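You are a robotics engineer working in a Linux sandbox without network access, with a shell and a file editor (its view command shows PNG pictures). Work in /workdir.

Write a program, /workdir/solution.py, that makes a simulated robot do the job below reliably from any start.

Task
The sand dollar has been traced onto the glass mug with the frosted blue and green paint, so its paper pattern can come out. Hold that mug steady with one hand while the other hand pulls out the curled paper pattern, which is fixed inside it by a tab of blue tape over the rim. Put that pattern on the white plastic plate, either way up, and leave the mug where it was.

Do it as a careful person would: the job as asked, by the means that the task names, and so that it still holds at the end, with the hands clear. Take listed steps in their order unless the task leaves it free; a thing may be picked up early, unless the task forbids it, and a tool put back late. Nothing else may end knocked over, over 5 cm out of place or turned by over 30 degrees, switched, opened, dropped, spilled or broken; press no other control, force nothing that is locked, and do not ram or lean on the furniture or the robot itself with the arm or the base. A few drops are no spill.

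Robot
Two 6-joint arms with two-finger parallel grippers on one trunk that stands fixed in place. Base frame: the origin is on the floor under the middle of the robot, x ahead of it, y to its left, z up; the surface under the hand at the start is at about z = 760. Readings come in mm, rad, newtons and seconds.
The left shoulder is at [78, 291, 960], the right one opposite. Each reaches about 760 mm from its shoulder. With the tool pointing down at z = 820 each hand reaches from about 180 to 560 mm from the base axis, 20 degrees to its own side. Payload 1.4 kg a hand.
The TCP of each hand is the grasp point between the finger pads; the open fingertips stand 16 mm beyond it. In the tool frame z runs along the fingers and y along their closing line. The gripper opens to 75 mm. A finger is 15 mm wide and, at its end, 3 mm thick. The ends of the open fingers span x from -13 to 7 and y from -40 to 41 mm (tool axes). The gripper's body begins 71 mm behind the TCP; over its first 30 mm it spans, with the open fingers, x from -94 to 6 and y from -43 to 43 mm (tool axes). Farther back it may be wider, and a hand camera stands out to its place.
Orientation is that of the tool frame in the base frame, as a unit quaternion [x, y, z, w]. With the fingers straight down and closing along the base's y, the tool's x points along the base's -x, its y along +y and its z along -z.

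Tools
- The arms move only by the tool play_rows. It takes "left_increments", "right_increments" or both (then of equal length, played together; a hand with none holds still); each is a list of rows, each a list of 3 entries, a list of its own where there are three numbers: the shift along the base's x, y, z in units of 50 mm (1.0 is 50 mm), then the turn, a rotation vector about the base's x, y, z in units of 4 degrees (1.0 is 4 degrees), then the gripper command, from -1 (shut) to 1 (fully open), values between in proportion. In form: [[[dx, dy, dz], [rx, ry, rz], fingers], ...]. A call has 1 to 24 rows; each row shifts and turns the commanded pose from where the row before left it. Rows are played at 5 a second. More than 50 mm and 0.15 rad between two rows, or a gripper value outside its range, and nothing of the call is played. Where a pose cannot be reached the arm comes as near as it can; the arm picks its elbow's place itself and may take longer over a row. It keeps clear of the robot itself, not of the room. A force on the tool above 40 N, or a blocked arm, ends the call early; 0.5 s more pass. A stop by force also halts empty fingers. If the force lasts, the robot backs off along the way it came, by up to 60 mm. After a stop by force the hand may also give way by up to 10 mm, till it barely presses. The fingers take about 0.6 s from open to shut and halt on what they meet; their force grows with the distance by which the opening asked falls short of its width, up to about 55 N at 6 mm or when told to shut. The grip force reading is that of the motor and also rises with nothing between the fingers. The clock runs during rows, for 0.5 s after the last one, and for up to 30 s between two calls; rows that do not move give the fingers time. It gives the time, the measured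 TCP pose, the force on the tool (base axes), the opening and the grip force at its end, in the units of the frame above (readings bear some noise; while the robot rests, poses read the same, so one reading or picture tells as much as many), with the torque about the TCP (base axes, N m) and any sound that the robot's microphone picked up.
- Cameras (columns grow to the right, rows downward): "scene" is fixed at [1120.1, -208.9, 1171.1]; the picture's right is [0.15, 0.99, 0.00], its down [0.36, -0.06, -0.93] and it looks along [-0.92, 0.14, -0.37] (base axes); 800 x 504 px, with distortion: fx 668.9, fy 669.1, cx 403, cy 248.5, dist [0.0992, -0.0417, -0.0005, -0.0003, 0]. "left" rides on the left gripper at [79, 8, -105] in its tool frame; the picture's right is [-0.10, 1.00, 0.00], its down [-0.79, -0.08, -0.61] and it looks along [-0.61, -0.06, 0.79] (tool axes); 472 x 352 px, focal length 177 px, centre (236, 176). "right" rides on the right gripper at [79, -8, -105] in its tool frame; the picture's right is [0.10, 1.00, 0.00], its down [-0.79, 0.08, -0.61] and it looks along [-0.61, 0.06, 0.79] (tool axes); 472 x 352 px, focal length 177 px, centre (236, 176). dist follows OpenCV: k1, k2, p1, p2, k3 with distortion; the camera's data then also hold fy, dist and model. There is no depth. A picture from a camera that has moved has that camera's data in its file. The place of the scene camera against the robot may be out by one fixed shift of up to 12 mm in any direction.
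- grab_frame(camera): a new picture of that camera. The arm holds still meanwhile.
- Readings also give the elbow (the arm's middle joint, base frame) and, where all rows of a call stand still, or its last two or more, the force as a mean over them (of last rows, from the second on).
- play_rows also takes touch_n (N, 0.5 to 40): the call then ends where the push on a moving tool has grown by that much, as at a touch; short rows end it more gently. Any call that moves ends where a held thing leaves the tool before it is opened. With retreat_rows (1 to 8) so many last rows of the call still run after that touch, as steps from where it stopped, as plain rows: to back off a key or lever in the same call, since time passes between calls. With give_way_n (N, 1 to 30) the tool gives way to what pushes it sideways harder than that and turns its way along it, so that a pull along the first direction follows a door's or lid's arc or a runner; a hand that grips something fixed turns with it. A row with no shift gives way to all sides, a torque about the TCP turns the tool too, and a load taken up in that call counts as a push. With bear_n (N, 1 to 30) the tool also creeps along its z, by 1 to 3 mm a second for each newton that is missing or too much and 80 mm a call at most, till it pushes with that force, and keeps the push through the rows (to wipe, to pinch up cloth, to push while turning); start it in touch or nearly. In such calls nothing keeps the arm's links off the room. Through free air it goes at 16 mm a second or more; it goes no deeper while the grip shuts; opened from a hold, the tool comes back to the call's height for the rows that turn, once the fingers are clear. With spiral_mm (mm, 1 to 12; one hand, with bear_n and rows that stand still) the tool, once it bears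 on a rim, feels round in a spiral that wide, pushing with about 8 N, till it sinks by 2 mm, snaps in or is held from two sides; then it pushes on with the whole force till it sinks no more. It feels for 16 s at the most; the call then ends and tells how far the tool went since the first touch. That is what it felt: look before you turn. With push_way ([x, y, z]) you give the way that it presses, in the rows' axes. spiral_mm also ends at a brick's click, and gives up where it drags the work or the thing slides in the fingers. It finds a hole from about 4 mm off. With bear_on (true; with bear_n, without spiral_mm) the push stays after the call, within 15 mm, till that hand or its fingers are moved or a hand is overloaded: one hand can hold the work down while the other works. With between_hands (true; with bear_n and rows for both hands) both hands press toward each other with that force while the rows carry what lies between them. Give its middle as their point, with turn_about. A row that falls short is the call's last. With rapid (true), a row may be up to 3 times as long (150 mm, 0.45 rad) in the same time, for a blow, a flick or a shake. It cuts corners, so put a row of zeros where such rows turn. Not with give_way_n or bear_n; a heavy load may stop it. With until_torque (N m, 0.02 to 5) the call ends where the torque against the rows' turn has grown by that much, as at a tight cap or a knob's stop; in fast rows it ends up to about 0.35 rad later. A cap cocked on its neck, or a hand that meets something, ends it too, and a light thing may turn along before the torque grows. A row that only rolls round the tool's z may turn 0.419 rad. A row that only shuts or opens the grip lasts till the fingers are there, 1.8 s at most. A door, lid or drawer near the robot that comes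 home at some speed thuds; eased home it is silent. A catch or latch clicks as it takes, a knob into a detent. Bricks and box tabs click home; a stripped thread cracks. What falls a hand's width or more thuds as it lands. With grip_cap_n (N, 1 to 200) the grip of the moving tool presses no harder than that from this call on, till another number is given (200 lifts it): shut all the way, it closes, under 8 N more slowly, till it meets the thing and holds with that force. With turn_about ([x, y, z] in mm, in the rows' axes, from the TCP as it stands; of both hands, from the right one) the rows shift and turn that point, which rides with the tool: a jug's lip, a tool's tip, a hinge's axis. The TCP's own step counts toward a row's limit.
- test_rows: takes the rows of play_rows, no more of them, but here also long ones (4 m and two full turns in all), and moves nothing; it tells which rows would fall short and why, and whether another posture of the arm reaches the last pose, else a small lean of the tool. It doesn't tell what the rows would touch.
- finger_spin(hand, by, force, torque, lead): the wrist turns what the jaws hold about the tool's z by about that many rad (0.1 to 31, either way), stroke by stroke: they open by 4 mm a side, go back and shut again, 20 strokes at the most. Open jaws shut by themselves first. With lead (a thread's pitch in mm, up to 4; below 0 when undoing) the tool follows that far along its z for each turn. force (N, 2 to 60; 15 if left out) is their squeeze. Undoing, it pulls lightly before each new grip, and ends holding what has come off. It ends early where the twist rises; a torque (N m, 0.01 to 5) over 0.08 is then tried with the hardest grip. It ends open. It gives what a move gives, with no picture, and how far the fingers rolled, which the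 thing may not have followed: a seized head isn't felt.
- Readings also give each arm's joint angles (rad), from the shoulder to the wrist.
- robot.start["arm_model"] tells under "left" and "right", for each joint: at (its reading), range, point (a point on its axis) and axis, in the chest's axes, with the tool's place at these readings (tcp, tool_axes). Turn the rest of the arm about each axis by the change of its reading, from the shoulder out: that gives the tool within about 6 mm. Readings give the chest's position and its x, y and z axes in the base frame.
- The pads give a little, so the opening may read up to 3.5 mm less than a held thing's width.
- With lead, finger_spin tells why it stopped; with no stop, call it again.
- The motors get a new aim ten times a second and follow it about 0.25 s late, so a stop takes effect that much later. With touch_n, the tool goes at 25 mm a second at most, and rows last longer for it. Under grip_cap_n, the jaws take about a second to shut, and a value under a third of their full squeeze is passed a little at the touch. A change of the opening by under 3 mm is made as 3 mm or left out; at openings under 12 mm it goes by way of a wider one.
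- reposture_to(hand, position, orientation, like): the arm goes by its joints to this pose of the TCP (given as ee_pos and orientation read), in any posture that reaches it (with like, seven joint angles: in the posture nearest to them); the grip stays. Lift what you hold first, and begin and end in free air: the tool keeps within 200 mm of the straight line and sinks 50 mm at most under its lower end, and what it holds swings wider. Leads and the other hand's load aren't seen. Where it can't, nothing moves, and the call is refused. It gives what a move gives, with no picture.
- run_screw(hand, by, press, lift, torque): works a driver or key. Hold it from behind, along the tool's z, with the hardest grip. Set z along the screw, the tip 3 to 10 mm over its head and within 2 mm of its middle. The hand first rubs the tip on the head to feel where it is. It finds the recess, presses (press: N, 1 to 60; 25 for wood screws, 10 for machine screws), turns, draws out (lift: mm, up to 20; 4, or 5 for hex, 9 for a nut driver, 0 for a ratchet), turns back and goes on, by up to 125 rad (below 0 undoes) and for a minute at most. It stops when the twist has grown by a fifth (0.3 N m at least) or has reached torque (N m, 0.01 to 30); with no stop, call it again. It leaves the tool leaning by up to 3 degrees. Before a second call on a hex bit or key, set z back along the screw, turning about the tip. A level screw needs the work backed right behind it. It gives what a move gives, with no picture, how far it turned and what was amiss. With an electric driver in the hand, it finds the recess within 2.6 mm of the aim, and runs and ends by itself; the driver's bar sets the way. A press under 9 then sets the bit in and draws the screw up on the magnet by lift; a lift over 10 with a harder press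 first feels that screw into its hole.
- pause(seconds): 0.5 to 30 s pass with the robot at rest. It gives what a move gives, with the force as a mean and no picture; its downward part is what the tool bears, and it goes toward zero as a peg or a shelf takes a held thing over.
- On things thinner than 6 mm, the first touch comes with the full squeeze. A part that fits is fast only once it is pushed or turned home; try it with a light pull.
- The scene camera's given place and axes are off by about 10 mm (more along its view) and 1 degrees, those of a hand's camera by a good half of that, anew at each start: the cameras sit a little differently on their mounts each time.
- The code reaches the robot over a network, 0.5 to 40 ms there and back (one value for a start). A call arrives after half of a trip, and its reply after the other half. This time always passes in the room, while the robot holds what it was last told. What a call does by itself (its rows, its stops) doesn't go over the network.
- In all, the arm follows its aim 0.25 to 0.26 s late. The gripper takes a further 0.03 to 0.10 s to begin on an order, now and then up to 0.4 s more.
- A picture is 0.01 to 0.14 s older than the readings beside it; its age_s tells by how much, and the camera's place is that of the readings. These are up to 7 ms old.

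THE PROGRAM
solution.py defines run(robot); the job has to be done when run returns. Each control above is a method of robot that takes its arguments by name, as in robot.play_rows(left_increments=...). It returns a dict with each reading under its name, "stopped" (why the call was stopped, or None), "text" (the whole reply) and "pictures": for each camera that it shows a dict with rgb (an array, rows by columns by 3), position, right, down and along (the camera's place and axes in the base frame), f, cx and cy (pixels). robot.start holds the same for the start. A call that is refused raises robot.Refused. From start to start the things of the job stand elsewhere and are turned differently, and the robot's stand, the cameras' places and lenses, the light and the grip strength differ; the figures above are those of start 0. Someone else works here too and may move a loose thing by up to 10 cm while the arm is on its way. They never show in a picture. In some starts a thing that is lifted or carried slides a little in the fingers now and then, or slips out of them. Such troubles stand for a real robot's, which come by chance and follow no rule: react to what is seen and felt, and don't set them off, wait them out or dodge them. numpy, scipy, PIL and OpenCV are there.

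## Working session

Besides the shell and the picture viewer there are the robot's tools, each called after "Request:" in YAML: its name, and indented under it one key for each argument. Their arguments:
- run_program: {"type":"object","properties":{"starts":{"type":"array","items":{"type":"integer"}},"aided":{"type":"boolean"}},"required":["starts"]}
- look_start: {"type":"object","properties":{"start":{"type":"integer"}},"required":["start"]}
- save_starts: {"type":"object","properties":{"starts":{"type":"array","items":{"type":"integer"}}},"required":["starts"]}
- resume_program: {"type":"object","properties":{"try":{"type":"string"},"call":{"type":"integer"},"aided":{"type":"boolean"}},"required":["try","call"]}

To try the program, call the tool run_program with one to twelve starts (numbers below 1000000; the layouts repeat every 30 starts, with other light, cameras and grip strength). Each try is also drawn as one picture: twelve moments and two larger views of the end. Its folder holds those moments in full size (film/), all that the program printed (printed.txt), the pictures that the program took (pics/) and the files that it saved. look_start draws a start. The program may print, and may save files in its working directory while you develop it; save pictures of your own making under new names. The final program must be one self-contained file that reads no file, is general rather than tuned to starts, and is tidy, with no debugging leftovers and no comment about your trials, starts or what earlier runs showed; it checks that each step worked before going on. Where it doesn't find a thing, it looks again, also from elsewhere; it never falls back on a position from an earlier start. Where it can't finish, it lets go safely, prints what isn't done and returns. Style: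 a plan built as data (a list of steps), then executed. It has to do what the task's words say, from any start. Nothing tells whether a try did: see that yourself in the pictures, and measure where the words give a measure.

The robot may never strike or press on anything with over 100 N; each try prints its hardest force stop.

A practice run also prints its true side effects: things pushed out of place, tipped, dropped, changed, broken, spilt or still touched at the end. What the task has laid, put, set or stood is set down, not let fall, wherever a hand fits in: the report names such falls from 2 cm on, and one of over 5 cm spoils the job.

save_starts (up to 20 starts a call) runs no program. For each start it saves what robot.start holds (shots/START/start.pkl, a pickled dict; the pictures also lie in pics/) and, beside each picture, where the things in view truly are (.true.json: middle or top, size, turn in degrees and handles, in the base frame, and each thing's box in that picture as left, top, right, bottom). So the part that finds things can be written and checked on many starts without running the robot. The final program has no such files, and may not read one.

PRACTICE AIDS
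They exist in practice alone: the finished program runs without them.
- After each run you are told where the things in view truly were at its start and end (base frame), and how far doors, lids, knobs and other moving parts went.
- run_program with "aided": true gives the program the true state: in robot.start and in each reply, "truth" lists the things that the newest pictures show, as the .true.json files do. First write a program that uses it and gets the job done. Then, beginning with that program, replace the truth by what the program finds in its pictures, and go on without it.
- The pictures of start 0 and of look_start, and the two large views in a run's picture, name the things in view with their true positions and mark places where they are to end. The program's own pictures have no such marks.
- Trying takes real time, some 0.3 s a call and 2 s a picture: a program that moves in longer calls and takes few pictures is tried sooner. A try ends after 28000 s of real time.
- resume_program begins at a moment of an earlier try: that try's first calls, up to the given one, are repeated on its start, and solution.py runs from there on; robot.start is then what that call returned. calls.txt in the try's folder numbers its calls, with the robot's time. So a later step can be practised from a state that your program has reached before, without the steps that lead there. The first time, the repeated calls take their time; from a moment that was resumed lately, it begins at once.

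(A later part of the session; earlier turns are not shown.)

```bash
cd /workdir && ls && wc -l src/*.py && cat src/f_job.py
```

```text
mk.sh
pics
runs
shots
solution.py
src
start0
tmp
   65 src/a_head.py
  282 src/b_vision.py
  134 src/c_arms.py
  173 src/d_plan.py
  133 src/e_robot.py
  285 src/f_job.py
   63 src/x_exp.py
   22 src/y_exp.py
   49 src/z_dev.py
 1206 total


# ------------------------------------------------------------------ the job

AREA = (np.array([230.0, -560.0]), np.array([700.0, 520.0]))
LOOK_AT = [(440, 130), (440, -220), (470, 340), (520, -30), (450, -420), (330, 20), (580, 180), (330, 260), (570, -250)]
ON_RIM, IN_HAND, LOOSE, ON_PLATE = 'on the rim', 'in the hand', 'loose', 'on the plate'
WALL_WIDTH, TAB_WIDTH = (2, 8.5), (7, 14)
RIM_OPENING = 32.0
SWING = 8.0  # how far a mug that is lifted by one side swings in under the hand


def in_area(place):
    return place is not None and (AREA[0] < place[:2]).all() and (place[:2] < AREA[1]).all()


class Job:
    """What is known of the things, and the steps that work on them."""

    def __init__(self, robot):
        self.arms = Arms(robot)
        self.plate = self.mug = self.roles = None
        self.home = None  # where the mug stood, while it stands elsewhere
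        self.aloft = None  # the hand that has lifted the mug, and its height at the grip
        self.pattern = ON_RIM
        self.carrier, self.held = None, np.zeros((0, 3))  # the hand with the pattern, and its outline in the tool frame
        self.at_rim = {}  # the grips that hands are at, or on their way into
        self.failed = []

    # -------------------------------------------------------------- getting about

    def go(self, hand, goal):
        loaded = hand == self.carrier
        self.arms.travel(hand, goal, self.mug, self.held if loaded else self.held[:0], 25 if loaded else 35)

    def park(self, hand):
        if np.abs(self.arms.joints(hand) - PARKED[hand]).max() > 0.15:
            self.go(hand, PARKED[hand])

    def looks_at(self, target, distances):
        """Views of a place as (hand, view), from the nearer hand first."""
        for hand in sorted(SIDE, key=lambda hand: apart(target, base_of(hand)) + 300 * (hand == self.carrier)):
            goal = next((goal for goal in (lookout(hand, target, distance) for distance in distances) if goal is not None), None)
            if goal is not None:
                if arm_gap(arm_at(hand, goal)[2], self.arms.balls(OTHER[hand])) < 60:
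                    self.park(OTHER[hand])
                self.go(hand, goal)
                yield hand, self.arms.view(hand)

    def looks_round(self, first=None):
        """Views of the table: of a likely place, or else from where the hands are, and then of one part after another."""
        if first is None:
            yield from ((hand, self.arms.view(hand)) for hand in SIDE)
        for x, y in ([] if first is None else [first[:2]]) + LOOK_AT:
            yield from itertools.islice(self.looks_at(np.array([x, y, 810.0]), (330, 400)), 1)

    # -------------------------------------------------------------- finding the things

    def plate_seen(self, hand, view):
        places = (self.arms.levelled(hand, ring, PLATE_RIM_Z) for ring in plates_in(view, *AREA) if ring.support > 0.55)
        return next(filter(in_area, places), None)

    def mug_seen(self, hand, view, support):
        """The mug with the pattern, or the one near where it last stood, and whether the tab is on its rim; or None."""
        for ring in rims_in(view, *AREA):
            centre, tab = self.arms.levelled(hand, ring, RIM_Z), tab_on(view, ring)
            if ring.support < support or not in_area(centre) or apart(centre, self.plate) < 110:
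                continue
            if tab is not None or (self.mug and apart(centre, self.mug.centre) < 130):
                return Mug(centre, UP, self.mug.tab if tab is None else tab), tab is not None
        return None

    def find_plate(self):
        for look in self.looks_round(self.plate):
            glimpse = self.plate_seen(*look)
            for close in () if glimpse is None else self.looks_at(glimpse, (290, 340, 400)):
                plate = self.plate_seen(*close)
                if plate is not None:
                    self.plate = plate
                    return
        raise Trouble("the plate isn't to be seen")

    def find_mug(self):
        for look in self.looks_round(self.mug and self.mug.centre):
            glimpse = self.mug_seen(*look, 0.33)
            for close in self.looks_at(glimpse[0].centre, (225, 290)) if glimpse else ():
                sight = self.mug_seen(*close, 0.5)
                if sight:
                    self.mug, taped = sight
                    if self.pattern in (ON_RIM, LOOSE):
                        self.pattern = ON_RIM if taped else LOOSE
                    return
        raise Trouble("the mug isn't to be seen")

    # -------------------------------------------------------------- working at the mug

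    def rim_seen(self, hand, expected):
        """The mug as a hand near it sees it; a camera too low over the rim leaves what's expected as it is."""
        view = self.arms.view(hand)
        height = (view.place - expected.centre) @ expected.normal
        if height < 30:
            return expected
        ring = rim_near(view, self.arms.pivot(hand), expected)
        if ring.support < 0.3:
            raise Trouble(f"the {hand} hand doesn't see the mug where it stood")
        tab = tab_on(view, ring) if height > 85 and self.pattern == ON_RIM else None
        if tab is not None and abs(wrapped(tab - expected.tab)) > 0.35:
            raise Trouble('the mug has been turned')
        return Mug(ring.centre, ring.normal, expected.tab if tab is None else tab)

    def pinch_rim(self, hand, grip, force, widths):
        """Bring the open fingers down over the rim, looking again on the way, and shut them; gives the mug as seen."""
        arms = self.arms
        arms.openings[hand] = RIM_OPENING
        self.go(hand, joints_for(hand, *grip_pose(self.mug, grip, HOVER)))
        self.at_rim[hand], seen = grip, self.mug
        for rise, within in ((62, 4), (grip.depth + 19, 3), (0, 2)):
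            seen = self.rim_seen(hand, seen)
            arms.reach(hand, *grip_pose(seen, grip, rise), within)
        if not widths[0] < arms.shut(hand, force) < widths[1]:
            raise Trouble(f'the {hand} fingers missed their grip on the rim')
        return seen

    def leave_rim(self, hand):
        grip = self.at_rim.pop(hand)
        self.arms.open(hand, RIM_OPENING)
        p, R = self.arms.pose(hand)
        rise = min(RIM_Z + grip.p[2] + HOVER - p[2], HOVER - 10)
        if rise > 10:
            self.arms.shift(hand, rise * R @ (grip.way_in @ grip.R))

    def set_mug_down(self):
        """Lower the lifted mug till the table takes it."""
        hand, height = self.aloft
        self.aloft = None
        for _ in range(3):
            above = self.arms.pose(hand)[0][2] - height
            touched = self.arms.shift(hand, -(above + 7) * UP, 4, touch_n=7)
            if self.arms.pose(hand)[0][2] < height + (9 if touched else -2):
                break

    def carry_mug(self, carry):
        """Lift the mug a little by its wall, set it down at the target, and see where it has come to stand."""
        arms, hand = self.arms, carry.hand
        self.park(OTHER[hand])
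        self.pinch_rim(hand, carry.grip, 45, WALL_WIDTH)
        p, R = arms.pose(hand)
        self.home, self.aloft = self.home or self.mug, (hand, p[2])
        goal = grip_pose(carry.target, carry.grip)[0]
        shift = goal - grip_pose(self.mug, carry.grip)[0] + SWING * unit((carry.target.centre - goal) * [1, 1, 0])
        arms.shift(hand, 16 * UP, 6)
        spin, self.mug = turn((carry.target.tab - self.mug.tab) * UP), carry.target
        arms.settle(hand, p + shift + 12 * UP, spin @ R, 3, 10)
        self.set_mug_down()
        self.leave_rim(hand)
        self.find_mug()

    def fetch_mug(self):
        self.roles = choose_roles(self.mug, self.plate, self.failed)
        fetch = (not self.roles or self.roles.cost > 14) and choose_fetch(self.mug, self.plate)
        if fetch:
            self.carry_mug(fetch)
            self.roles = choose_roles(self.mug, self.plate) or choose_roles(fetch.target, self.plate)
        if not self.roles:
            raise Trouble("the hands can't reach the mug")

    def return_mug(self):
        for _ in range(3):
            carry = choose_carry(self.mug, self.home)
            if not np.isfinite(carry.cost):
                raise Trouble("the hands can't reach the mug")
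            self.carry_mug(carry)
            if apart(self.mug.centre, self.home.centre) < 12:
                break
        if apart(self.mug.centre, self.home.centre) > 25:
            raise Trouble("the mug doesn't come to stand in its place")
        self.home = None

    def hold_mug(self):
        self.park(self.roles.puller)
        self.pinch_rim(self.roles.holder, self.roles.hold, 25, WALL_WIDTH)

    def pull_pattern(self):
        arms, hand = self.arms, self.roles.puller
        seen = self.pinch_rim(hand, self.roles.pinch, 25, TAB_WIDTH)
        if not WALL_WIDTH[0] < arms.width(self.roles.holder) < WALL_WIDTH[1]:
            raise Trouble('the mug is no longer held')
        p, R = arms.pose(hand)
        del self.at_rim[hand]
        self.pattern, self.carrier, self.held = IN_HAND, hand, (PATTERN @ mug_frame(seen).T + seen.centre - p) @ R
        for share, inward in ((0.18, 0), (0.45, 4), (0.72, 6), (1, 6)):
            arms.move(hand, p + mug_frame(seen) @ [-inward, 0, share * PULL], R, 8)
        if arms.width(hand) < 4:
            raise Trouble('the tab slipped out of the fingers')

    def release_mug(self):
        self.leave_rim(self.roles.holder)

    # -------------------------------------------------------------- working at the plate

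    def lay_pattern(self):
        arms, hand = self.arms, self.carrier
        self.park(OTHER[hand])
        laying = choose_laying(hand, self.held, self.plate, self.mug)
        if not laying:
            raise Trouble("the plate is out of the hand's reach")
        floor = np.r_[self.plate[:2], PLATE_FLOOR_Z]
        self.go(hand, joints_for(hand, floor + laying.p + 80 * UP, laying.R))
        rings = plates_in(arms.view(hand), floor[:2] - 110, floor[:2] + 110)
        plate = arms.levelled(hand, rings[0], PLATE_RIM_Z) if rings else None
        if plate is None or apart(plate, self.plate) > 35:
            raise Trouble('the plate stands elsewhere now')
        ring = rings[0]
        for rise in (35, 0):
            slant = tilt_to(ring.normal)
            arms.reach(hand, ring.centre + slant @ (laying.p + (rise + PLATE_FLOOR_Z - PLATE_RIM_Z) * UP), slant @ laying.R)
            if rise:
                closer = fit_plate(arms.view(hand), ring.centre, ring.normal, 0.02)
                if closer.support < 0.25 or np.linalg.norm(closer.centre - ring.centre) > 15:
                    raise Trouble('the plate stands elsewhere now')
                ring = closer
        arms.open(hand, 18)
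        self.pattern, self.carrier = LOOSE, None
        arms.open(hand, LET_GO_OPENING)
        p, R = arms.pose(hand)
        for share in (0.3, 1):
            arms.move(hand, p + share * slant @ way_back(laying.R) + 6 * UP, R, 8)
        arms.shift(hand, 65 * UP)

    def check_pattern(self):
        for hand, view in self.looks_at(self.plate, (260, 320, 400)):
            for ring in plates_in(view, self.plate[:2] - 110, self.plate[:2] + 110):
                if any(apart((lying.disc + lying.tab) / 2, ring.centre) < 70
                       for lying in patterns_in(view, ring.centre[:2] - 100, ring.centre[:2] + 100)):
                    self.pattern = ON_PLATE
                    return
        raise Trouble("the pattern isn't to be seen on the plate")

    def clear_hands(self):
        for hand in SIDE:
            self.park(hand)

    def back_off(self):
        """After a trouble: set the mug down, let go of all but the pattern, and raise the hands."""
        if self.aloft:
            self.set_mug_down()
        if self.carrier and self.arms.width(self.carrier) < 4:
            self.pattern, self.carrier = LOOSE, None
        self.failed += list(self.at_rim.items())[-1:]
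        for hand in reversed(list(self.at_rim)):
            self.leave_rim(hand)
        for hand in SIDE:
            below = RIM_Z + 30 - self.arms.pose(hand)[0][2]
            if below > 10:
                self.arms.shift(hand, below * UP)


Step = namedtuple('Step', 'name action needed')

PLAN = [
    Step('find the plate', Job.find_plate, lambda job: job.pattern != ON_PLATE),
    Step('find the mug', Job.find_mug, lambda job: True),
    Step('have the mug within reach of both hands', Job.fetch_mug, lambda job: job.pattern == ON_RIM),
    Step('hold the mug', Job.hold_mug, lambda job: job.pattern == ON_RIM),
    Step('pull the pattern out', Job.pull_pattern, lambda job: job.pattern == ON_RIM),
    Step('let go of the mug', Job.release_mug, lambda job: bool(job.at_rim)),
    Step('lay the pattern on the plate', Job.lay_pattern, lambda job: job.pattern == IN_HAND),
    Step('see that the pattern lies on the plate', Job.check_pattern, lambda job: job.pattern != ON_PLATE),
    Step('put the mug back where it was', Job.return_mug, lambda job: job.home is not None),
    Step('take the hands clear', Job.clear_hands, lambda job: True),
]


def run(robot):
    job = Job(robot)
    for _ in range(4):
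        try:
            for step in PLAN:
                if step.needed(job):
                    step.action(job)
            print('Done.')
            return
        except Trouble as trouble:
            print(f"Couldn't {step.name}: {trouble}")
            job.back_off()
```

```bash
cd /workdir && cat src/a_head.py src/d_plan.py src/e_robot.py
```

```text
"""Pull the taped paper pattern out of the painted glass mug and lay it on the plate.

One hand pinches the mug's wall, the other pinches the tab of tape across the rim and draws the pattern up.
All places come from the hand cameras. Lengths are in mm and angles in rad, in the base frame unless named otherwise.
"""
import itertools
import math
from collections import namedtuple

import cv2
import numpy as np
from scipy.ndimage import map_coordinates
from scipy.optimize import least_squares
from scipy.spatial.transform import Rotation, Slerp

UP = np.array([0.0, 0.0, 1.0])
SIDE = {'left': 1.0, 'right': -1.0}
OTHER = {'left': 'right', 'right': 'left'}

# The things' own measures.
TABLE_Z = 760.0
RIM_R, RIM_Z = 54.5, 853.0
TAB_R, TAB_THICKNESS = 56.3, 10.6
HANDLE_FROM_TAB = math.radians(-96.5)
PLATE_R, PLATE_RIM_Z, PLATE_FLOOR_Z = 104.0, 777.0, 764.0
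LYING_Z = 770.0


def dot(a, b):
    return (a * b).sum(-1)


def unit(v):
    return v / np.linalg.norm(v, axis=-1, keepdims=True)


def turn(rotvec):
    return Rotation.from_rotvec(rotvec).as_matrix()


def turn_between(start, end):
    return Rotation.from_matrix(end @ start.T).as_rotvec()


def bearing(angle):
    return np.array([math.cos(angle), math.sin(angle), 0.0])


def wrapped(angle):
    return (angle + math.pi) % (2 * math.pi) - math.pi


def apart(a, b):
    """The distance between two places as seen from above."""
    return float(np.linalg.norm((a - b)[:2]))


def tilt_to(normal):
    """The least turn that takes the vertical to a normal."""
    return turn(np.cross(UP, normal) / max(np.sinc(math.acos(min(normal[2], 1.0)) / math.pi), 1e-6))


def circle(centre, radius, normal=UP, count=72):
    t = np.arange(count) * 2 * math.pi / count
    return centre + radius * np.c_[np.cos(t), np.sin(t), 0 * t] @ tilt_to(normal).T


# ------------------------------------------------------------------ choosing the grips

TAB_DEPTH, HOLD_DEPTH = 11.0, 18.0
HOVER, PULL = 90.0, 100.0
LET_GO_OPENING = 26.0
FINGER_EDGE = np.array([[6, 0, 16], [-5, 0, 15.5], [-12, 0, 8], [-21, 0, -3], [-34, 0, -18], [6, 0, -40]], float)

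# A grip on the rim gives the tool's place and axes in the mug's frame, whose x points from the rim's middle to the tab.
Grip = namedtuple('Grip', 'p R way_in depth strain')
Roles = namedtuple('Roles', 'cost holder hold puller pinch')
Laying = namedtuple('Laying', 'cost p R')
Carry = namedtuple('Carry', 'cost hand grip target')


def rim_grip(angle, way, lean, radius, depth, easy_lean):
    """The grip whose jaws straddle the rim at an angle from the tab, leaning along the rim; angles in degrees."""
    outward = bearing(math.radians(angle))
    y = way * outward
    R = turn(-math.radians(lean) * y) @ np.c_[np.cross(y, -UP), y, -UP]
    edge = FINGER_EDGE @ R.T
    edge = np.concatenate([np.linspace(a, b, 20) for a, b in zip(edge, np.roll(edge, -1, 0))])
    height = 1 - depth - edge[:, 2].min()
    along = np.cross(UP, y)
    sunk = edge[edge[:, 2] + height <= 1] @ along
    strain = (max(lean - easy_lean, 0) / 22) ** 2 + (min(lean, 0) / 15) ** 2
    pad_middle = (sunk.min() + sunk.max()) / 2 - min(3.3 * math.sin(math.radians(lean)), 2.5)
    p = radius * outward + height * UP - pad_middle * along
    return Grip(p, R, UP + along * np.clip((lean - 25) / 55, 0, 1), depth, strain)


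def pattern_outline():
    """Points along the paper's edges and at the tab, in the mug's frame."""
    corners = np.array([[42, -11], [59, -53], [-3, -70], [-21, -28]], float)
    edges = np.concatenate([np.linspace(a, b, 3, endpoint=False) for a, b in zip(corners, np.roll(corners, -1, 0))])
    paper = [51 * bearing(math.radians(angle)) + height * UP for angle, height in edges]
    return np.array(paper + [[TAB_R, -13, 3], [TAB_R, 13, 3]])


def slanting_tool(heading, pitch, way, roll):
    """Tool axes with one finger above the other; angles in degrees."""
    z = math.cos(math.radians(pitch)) * bearing(math.radians(heading)) - math.sin(math.radians(pitch)) * UP
    x = way * unit(np.cross(UP, z))
    return np.c_[x, np.cross(z, x), z] @ turn(math.radians(roll) * UP)


PINCHES = [rim_grip(0, way, lean, TAB_R, TAB_DEPTH, 12) for way in (-1, 1) for lean in range(-12, 55, 6)]
HOLDS = [rim_grip(angle, way, lean, RIM_R, HOLD_DEPTH, 22)
         for angle in range(95, 231, 15) for way in (-1, 1) for lean in range(-10, 63, 8)]
PATTERN = pattern_outline()
SLANTS = np.array([slanting_tool(*angles) for angles in itertools.product(
    range(-120, 121, 15), (28, 33, 39, 46, 54), (-1, 1), (-15, 0, 15))])


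def mug_frame(mug):
    return tilt_to(mug.normal) @ turn(mug.tab * UP)


def grip_pose(mug, grip, rise=0.0):
    return mug.centre + mug_frame(mug) @ (grip.p + rise * grip.way_in), mug_frame(mug) @ grip.R


def grip_options(hand, mug, grips, pull=0.0):
    """For each grip: its strain, endless if it's out of reach on the way in or in a pull up, and the arm's balls there."""
    frame = mug_frame(mug)
    p = np.array([grip.p + np.r_[np.outer([0, HOVER / 2, HOVER], grip.way_in), np.outer([pull / 2, pull], UP)] for grip in grips])
    q = joints_for(hand, mug.centre + p @ frame.T, frame @ np.array([grip.R for grip in grips])[:, None])
    balls = arm_at(hand, q)[2]
    room = joint_room(q).min(1)
    usable = (room > 0) & (trunk_gap(balls).min(1) > 15) & (table_gap(balls).min(1) > 25)
    return np.where(usable, np.array([grip.strain for grip in grips]) + np.maximum(0.1 - room, 0) * 8, np.inf), balls


def way_back(R):
    """The shift that draws slanting fingers out from under what they have laid down."""
    return -40 * unit(R[..., 2] * [1, 1, 0]) + 17 * UP


def choose_laying(hand, held, plate, mug):
    """The tool's pose, from the middle of the plate's floor, that sets the held pattern down flattest; or None."""
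    floor = np.r_[plate[:2], PLATE_FLOOR_Z]
    off_centre = np.repeat([0.0, -18.0, 14.0], len(SLANTS))
    R = np.concatenate([SLANTS] * 3)
    points = held @ np.swapaxes(R, 1, 2)
    p = np.c_[-points[..., :2].mean(1), 3 - points[..., 2].min(1)] + off_centre[:, None] * unit(R[..., 2] * [1, 1, 0])
    way = np.stack([p, p + way_back(R) / 2, p + way_back(R), p + way_back(R) + 65 * UP, p + 85 * UP], 1)
    q = joints_for(hand, floor + way, R[:, None])
    room = joint_room(q).min(1)
    if not (room > 0).any():
        return None
    off_centre, R, points, p, q, room = (values[room > 0] for values in (off_centre, R, points, p, q, room))
    balls = arm_at(hand, q)[2]
    other = arm_at(OTHER[hand], PARKED[OTHER[hand]])[2]
    clear = np.min([mug_gap(balls, mug), trunk_gap(balls), arm_gap(balls, other) - 10], (0, 2))
    lift = np.maximum(7 - plate_gap(balls, floor).min(1), 0)
    p[:, 2] += lift
    cost = (points[..., 2].mean(1) + p[:, 2] + lift / 2) / 4 + np.maximum(0.15 - room, 0) * 12 + np.maximum(45 - clear, 0) / 12
    cost += np.abs(off_centre) / 25 - 0.3 * R[:, 0, 2] + np.where((clear > 18) & (lift < 12), 0, np.inf)
    k = cost.argmin()
    return Laying(cost[k], p[k], R[k]) if np.isfinite(cost[k]) else None


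def choose_roles(mug, plate, failed=()):
    """Which hand holds, which pulls, and where each grips; None if the hands can't do it where the mug stands.

    Grips like those that have failed, given as (hand, grip), are taken less gladly."""

    def options(hand, grips, pull):
        strain, balls = grip_options(hand, mug, grips, pull)
        for tried in (grip for who, grip in failed if who == hand):
            strain += [2.0 * (apart(grip.p, tried.p) < 20 and np.abs(grip.R - tried.R).max() < 0.2) for grip in grips]
        return strain, balls

    choices = []
    for puller in SIDE:
        holder = OTHER[puller]
        pinch_strain, pinch_balls = options(puller, PINCHES, PULL)
        hold_strain, hold_balls = options(holder, HOLDS, 0)
        i, j = np.nonzero(np.isfinite(pinch_strain[:, None] + hold_strain))
        gap = arm_gap(pinch_balls[i], hold_balls[j, :1]).min(1)
        cost = pinch_strain[i] + hold_strain[j] + (np.maximum(45 - gap, 0) / 15) ** 2 + np.where(gap < 18, np.inf, 0)
        if np.isfinite(cost).any():
            k = cost.argmin()
            pinch = PINCHES[i[k]]
            laying = choose_laying(puller, (PATTERN - pinch.p) @ pinch.R, plate, mug)
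            if laying:
                choices.append(Roles(cost[k] + laying.cost / 2, holder, HOLDS[j[k]], puller, pinch))
    return min(choices, key=lambda roles: roles.cost, default=None)


def choose_carry(mug, target):
    """The hand and the grip that take the mug to a target most easily; the cost is endless if none can."""
    halfway = Mug((mug.centre + target.centre) / 2, UP, mug.tab + wrapped(target.tab - mug.tab) / 2)
    carries = []
    for hand in SIDE:
        strain = np.max([grip_options(hand, place, HOLDS)[0] for place in (mug, halfway, target)], 0)
        carries.append(Carry(strain.min(), hand, HOLDS[strain.argmin()], target))
    return min(carries, key=lambda carry: carry.cost)


def choose_fetch(mug, plate):
    """The carry with the least shift and turn that brings the mug well within reach of both hands; or None."""
    inward = unit(np.array([380.0, 40.0, mug.centre[2]]) - mug.centre)
    shifts = [np.zeros(3)] + [d * turn(a * UP) @ inward for d in (35, 70, 110, 160, 220, 290) for a in (-0.6, 0, 0.6)]
    moves = [(np.linalg.norm(shift) / 60 + abs(spin) / 30, shift, math.radians(spin))
             for shift in shifts for spin in (0, -20, 20, -40, 40, -65, 65, -90, 90, -120, 120)]
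    best = None
    for effort, shift, spin in sorted(moves, key=lambda move: move[0])[1:]:
        if best and effort + 6 > best.cost:
            break
        from_plate = [apart(place, plate) for place in np.linspace(mug.centre, mug.centre + shift, 12)]
        if mug.centre[0] + shift[0] < min(345, mug.centre[0]) or min(from_plate) < min(200, from_plate[0]):
            continue
        carry = choose_carry(mug, Mug(mug.centre + shift, UP, mug.tab + spin))
        roles = np.isfinite(carry.cost) and choose_roles(carry.target, plate)
        if roles and (best is None or effort + carry.cost + roles.cost < best.cost):
            best = carry._replace(cost=effort + carry.cost + roles.cost)
    return best


def lookout(hand, target, distance):
    """Joint angles from which a hand's camera has a place in the free part of its picture; or None."""
    heading = unit((target - base_of(hand)) * [1, 1, 0])
    across = np.cross(UP, heading)
    place, axes = nominal_mount(hand)
    for lean in (0, 12, 24, 36, 48, -12, -24):
        R = turn(-math.radians(lean) * across) @ np.c_[-heading, across, -UP]
        p = target - R @ (place + distance * axes @ unit(np.array([0, -0.38, 1])))
        q = joints_for(hand, p, R)
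        if joint_room(q) > 0.03 and trunk_gap(arm_at(hand, q)[2]) > 25 and p[2] > RIM_Z + 60:
            return q
    return None


# ------------------------------------------------------------------ moving

class Trouble(Exception):
    """A step didn't work."""


class Arms:
    """The robot's two arms and their cameras."""

    def __init__(self, robot):
        self.robot, self.readings = robot, robot.start
        self.openings = {hand: 75.0 for hand in SIDE}
        self.mounts = {hand: nominal_mount(hand) + (0.0,) for hand in SIDE}
        for hand in SIDE:
            self.view(hand)

    def pose(self, hand):
        return (np.array(self.readings[hand + '_ee_pos'], float),
                Rotation.from_quat(self.readings[hand + '_orientation']).as_matrix())

    def joints(self, hand):
        return joints_for(hand, *self.pose(hand))

    def balls(self, hand):
        return arm_at(hand, self.joints(hand))[2]

    def width(self, hand):
        return self.readings[hand + '_width']

    def view(self, hand):
        """What a hand's camera sees now; its mount is measured anew till the fingers' outline fits well."""
        picture = self.robot.grab_frame(camera=hand)['pictures'][hand]
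        if self.mounts[hand][2] < 0.9 and self.width(hand) > 60:
            measured = calibrate_mount(View(picture, *nominal_mount(hand)), self.width(hand))
            if measured[2] > max(self.mounts[hand][2], 0.6):
                self.mounts[hand] = measured
        (p, R), (place, axes, _) = self.pose(hand), self.mounts[hand]
        view = View(picture, p + R @ place, R @ axes)
        view.free = clear_of_hand(View(picture, place, axes), self.width(hand))
        return view

    def pivot(self, hand):
        """The point about which a hand mostly tilts away from its reading: under or over its wrist."""
        p, R = self.pose(hand)
        return p - (TOOL_LENGTH + WRIST_LINK) * R[:, 2] * [1, 1, 0]

    def levelled(self, hand, ring, height):
        """Where a level ring that a hand sees truly lies: its slant in the picture is an error in the hand's reading."""
        centre = self.pivot(hand) + (ring.centre - self.pivot(hand)) @ tilt_to(ring.normal)
        return np.r_[centre[:2], height] if abs(centre[2] - height) < 30 else None

    def play(self, hand, steps, **options):
        """Play shifts and turns of a tool; tells whether a touch that was asked for ended them."""
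        rows = [[(shift / 50).tolist(), (np.degrees(rotvec) / 4).tolist(), self.openings[hand] / 37.5 - 1]
                for shift, rotvec in steps]
        for first in range(0, len(rows), 24):
            aim = self.pose(hand)[0] + sum(shift for shift, _ in steps[first:first + 24])
            try:
                self.readings = self.robot.play_rows(**{hand + '_increments': rows[first:first + 24]}, **options)
            except self.robot.Refused as refusal:
                raise Trouble(f'the {hand} arm refused to move: {refusal}') from None
            stop = self.readings['stopped']
            if stop and 'touch_n' in options and 'held thing' not in stop:
                return True
            if stop and not ('blocked' in stop and np.linalg.norm(aim - self.pose(hand)[0]) < 35):
                raise Trouble(stop)
        return False

    def follow(self, hand, places, axes, pace, **options):
        """Move along closely spaced poses that begin at the present one, at up to a pace in mm a row."""
        turns = Rotation.from_matrix(axes)
        lengths = np.max([np.linalg.norm(np.diff(places, axis=0), axis=1), 280 * (turns[1:] * turns[:-1].inv()).magnitude(),
                          220 * np.abs(np.diff(joints_for(hand, places, axes)[:, :3], axis=0)).max(1)], 0)
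        along = np.r_[0, np.cumsum(lengths + 1e-6)]
        count = math.ceil(along[-1] / pace)
        shares = np.ones(1) if count == 1 else np.r_[0.5, np.ones(count - 1), 0.5]
        stops = np.clip(np.r_[0, np.cumsum(shares)] / shares.sum(), 0, 1) * along[-1]
        places = np.stack([np.interp(stops, along, column) for column in places.T], 1)
        turns = Slerp(along, turns)(stops)
        return self.play(hand, list(zip(np.diff(places, axis=0), (turns[1:] * turns[:-1].inv()).as_rotvec())), **options)

    def move(self, hand, p, R, pace=15, **options):
        """Move in a straight line."""
        here, axes = self.pose(hand)
        return self.follow(hand, np.array([here, p]), np.array([axes, R]), pace, **options)

    def shift(self, hand, by, pace=15, **options):
        p, R = self.pose(hand)
        return self.move(hand, p + by, R, pace, **options)

    def settle(self, hand, p, R, within=2.0, pace=15):
        """Move in a straight line, then make up for what the soft joints leave; tells how far off the hand ends."""
        self.move(hand, p, R, pace)
        for attempt in range(4):
            here, axes = self.pose(hand)
            miss, skew = np.linalg.norm(p - here), np.linalg.norm(turn_between(axes, R))
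            if miss > (22 if attempt < 2 else 8) or (miss < within + attempt / 2 and (skew < 0.03 or attempt > 0)):
                break
            self.move(hand, here + 0.85 * (p - here), R if skew > 0.02 and attempt < 2 else axes, pace)
        return np.linalg.norm(p - self.pose(hand)[0])

    def reach(self, hand, p, R, within=2.0):
        if self.settle(hand, p, R, within) > 9:
            raise Trouble(f"the {hand} hand didn't get to its place")

    def travel(self, hand, goal, mug, load=np.zeros((0, 3)), pace=35):
        """Go to joint angles, with a load given as points in the tool frame, clear of other arm, mug, table and trunk."""
        other, radii = self.balls(OTHER[hand]), np.r_[BALL_RADII, np.full(len(load), 8)]

        def gaps(q):
            p, R, balls = arm_at(hand, q)
            loaded = np.concatenate([balls, p[..., None, :] + load @ np.swapaxes(R, -1, -2)], -2)
            height = table_gap(loaded, radii)
            return np.stack([arm_gap(loaded, other, radii), mug_gap(loaded, mug, radii) if mug else height, height,
                             trunk_gap(balls)], -1)

        corners = find_route(self.joints(hand), goal, gaps, np.array([30, 40, 130, 25]))
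        if corners is None or gaps(goal)[0] < 5:
            raise Trouble(f'the {hand} arm has no clear way')
        q = np.concatenate([np.linspace(a, b, 30) for a, b in zip(corners, corners[1:])])
        self.follow(hand, *arm_at(hand, q)[:2], pace)

    def open(self, hand, opening):
        self.openings[hand] = opening
        self.play(hand, [(np.zeros(3), np.zeros(3))] * 3)

    def shut(self, hand, force):
        """Close the fingers with a force at the most; gives the width of what they hold."""
        self.openings[hand] = 0.0
        self.play(hand, [(np.zeros(3), np.zeros(3))] * 7, grip_cap_n=force)
        return self.width(hand)
```

```bash
cd /workdir && cat runs/015_start27/full.txt | cut -c1-220; ls runs/015_start27 runs/015_start27/film
```

```text
t0 find the plate
    t0 plate left [ 441.1 -112.2  777. ]
    t3 plate right [ 452.4 -125.4  777. ]
t3 find the mug
    t3 mug left (array([494.6, 219.6]), 150, True)
    t7 mug left (array([494.3, 224.3]), 148, True)
t7 have the mug within reach of both hands
roles right 7.8 (8, 54) (223, -10) 
t7 hold the mug
       rim #6 [-6.4 -0.7 -1.2] [3.3 0.2] sup 0.73 h 206 1
           t18 move left [545.1 235.  909.7] miss [ 1.7 -0.2  4.2] [-0.5 -0.2  0.2] q [   1   86   91  137  -18 -190] [3.9, -0.5, 2.4]
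           t19 move left [545.3 235.  910.4] miss [-0.5 -0.3 -4.2] [-0.1  0.3 -0. ] q [   1   85   95  134  -18 -190] [8.0, -0.3, 2.3]
       rim #7 [ 1.9 -0.6  1.3] [3.  0.6] sup 0.71 h 167 0
           t22 move left [545.5 234.6 886.2] miss [-0.8  1.   0.5] [-0.1  0.1  0.5] q [   1   84  104  125  -18 -190] [4.0, -0.3, 1.5]
       rim #8 [ 1.3  0.8 -0.4] [2.9 0.5] sup 0.71 h 148 0
           t24 move left [544.8 235.  849. ] miss [1.8 0.1 4.3] [-0.1 -0.6  0.3] q [   1   86  114  112  -18 -190] [-0.1, -0.6, 1.8]
           t25 move left [545.1 235.  849.7] miss [ 0.3  0.1 -0.4] [-0.   0.2 -0. ] q [   1   86  116  111  -18 -190] [0.2, 0.3, 0.8]
    t28 shut left 6.4 37.5 [542.9 233.7 847.6]
t28 pull the pattern out
       rim #9 [-7.5  2.9  1.6] [ 2.  -1.6] sup 0.53 h 92 -6
           t37 move right [419.9 228.3 923.2] miss [0.6 0.4 2.4] [ 0.2 -0.5  0.6] q [ 97  86 108  25  -3   7] [-6.0, -10.6, -0.6]
       rim #10 [ 1.  0. -0.] [ 1.9 -1.7] sup 0.54 h 64 -1
           t40 move right [430.2 242.4 891.2] miss [-0.5  0.2 -0. ] [-0. -0. -0.] q [ 98  97 100  22  -3   8] [-4.8, -7.6, -0.7]
       rim #11 [ 7.6  0.5 -2.8] [3.4 0.1] sup 0.49 h 27 None
           t43 move right [446.7 256.4 858.8] miss [-0.1  3.2  1.5] [ 0.5 -0.2 -0.1] q [ 97 119  69  35  -2   8] [-7.5, -10.0, 0.2]
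           t44 move right [446.7 256.9 859. ] miss [1.5 1.2 0.3] [-0.1  0.  -0.2] q [ 96 119  70  35  -2   8] [2.1, 3.0, 1.9]
    t47 right [450.6 256.5 854.9] [-1.1, -1.3, -0.5] 9.3 ['heard: pop']
    t47 shut right 9.3 25.5 [450.6 256.5 854.9]
           t48 move right [451.7 256.5 872.9] miss [ -4.5  -3.9 -14.7] [-1.4  1.4  0.6] q [ 96 119  67  39  -1   6] [-10.2, -13.1, -2.9]
           t50 move right [456.4 254.1 899.6] miss [ 0.   5.1 18.7] [ 1.6 -0.6 -0.1] q [ 95 122  43  55  -2   7] [3.8, 5.2, 0.5]
           t52 move right [459.5 252.9 926.5] miss [-2.9 -1.4 -8.5] [-0.   0.3 -0.3] q [ 95 123  37  63  -2   6] [-2.2, -3.9, -0.8]
           t53 move right [461.2 253.  954.5] miss [ -4.1  -1.7 -24.1] [ 0.6 -0.  -0.4] q [ 95 124  31  66  -2   7] [-1.6, -1.3, 0.2]
t53 let go of the mug
           t57 move left [546.4 233.9 926.3] miss [ 2.   0.1 -9.2] [-0.   0.6 -0.1] q [   1   89   84  142  -18 -190] [-4.3, -1.6, -1.9]
t57 lay the pattern on the plate
           t67 move right [ 468.3 -149.   835.7] miss [ 1.9 -0.7  8.4] [ 0.8 -1.1 -0.5] q [ 13  41 237 -50  33 136] [-0.2, -0.4, 2.6]
           t68 move right [ 468.6 -149.1  836.9] miss [-2.5 -0.1 -2.6] [ 0.1  0.4 -0.1] q [ 14  43 237 -48  32 135] [-3.2, 0.2, -0.8]
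           t68 move right [ 468.  -149.   835.5] miss [-1.   0.  -0.7] [0.1 0.1 0. ] q [ 14  43 236 -48  33 135] [-2.3, -0.2, -0.1]
       fit_plate [-0.4 -0.1 -2.4] [ 1.3 -2.5] sup 0.38 h 120
           t70 move right [ 466.3 -148.   798.3] miss [3.4 2.  3.4] [ 0.1 -0.3  0.2] q [ 14  58 237 -66  33 136] [-1.6, -0.9, 2.9]
           t71 move right [ 466.8 -147.7  798.8] miss [-0.7  0.5 -0.9] [-0.1  0.1 -0.1] q [ 14  59 239 -68  33 136] [1.1, -0.3, 2.0]
           t75 move right [ 455.3 -153.2  808.8] miss [ 0.8  0.7 -5. ] [ 0.   0.1 -0.3] q [ 13  54 243 -68  33 135] [2.8, 1.3, -3.9]
           t76 move right [ 431.4 -167.7  820.6] miss [ 0.5 -0.5  0.1] [-0.1  0.2 -0.4] q [  9  41 254 -65  36 132] [2.0, 1.6, -2.6]
           t78 move right [ 431.9 -168.2  885.7] miss [-2.8 -1.5 -4.5] [0.2 0.7 0.2] q [  8  15 249 -32  37 132] [-0.3, 0.5, -3.8]
t78 see that the pattern lies on the plate
       patterns #14 [Lying(disc=array([ 435.4, -109.7,  770. ]), tab=array([ 445.4, -151.2,  770. ]))]
t82 take the hands clear
Done.
runs/015_start27:
calls.txt
film
film.png
full.txt
log.pkl
pics
printed.txt
solution.py

runs/015_start27/film:
00_0s.png
01_7s.png
02_22s.png
03_28s.png
04_34s.png
05_40s.png
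06_52s.png
07_60s.png
08_65s.png
09_71s.png
10_82s.png
11_85s.png
```

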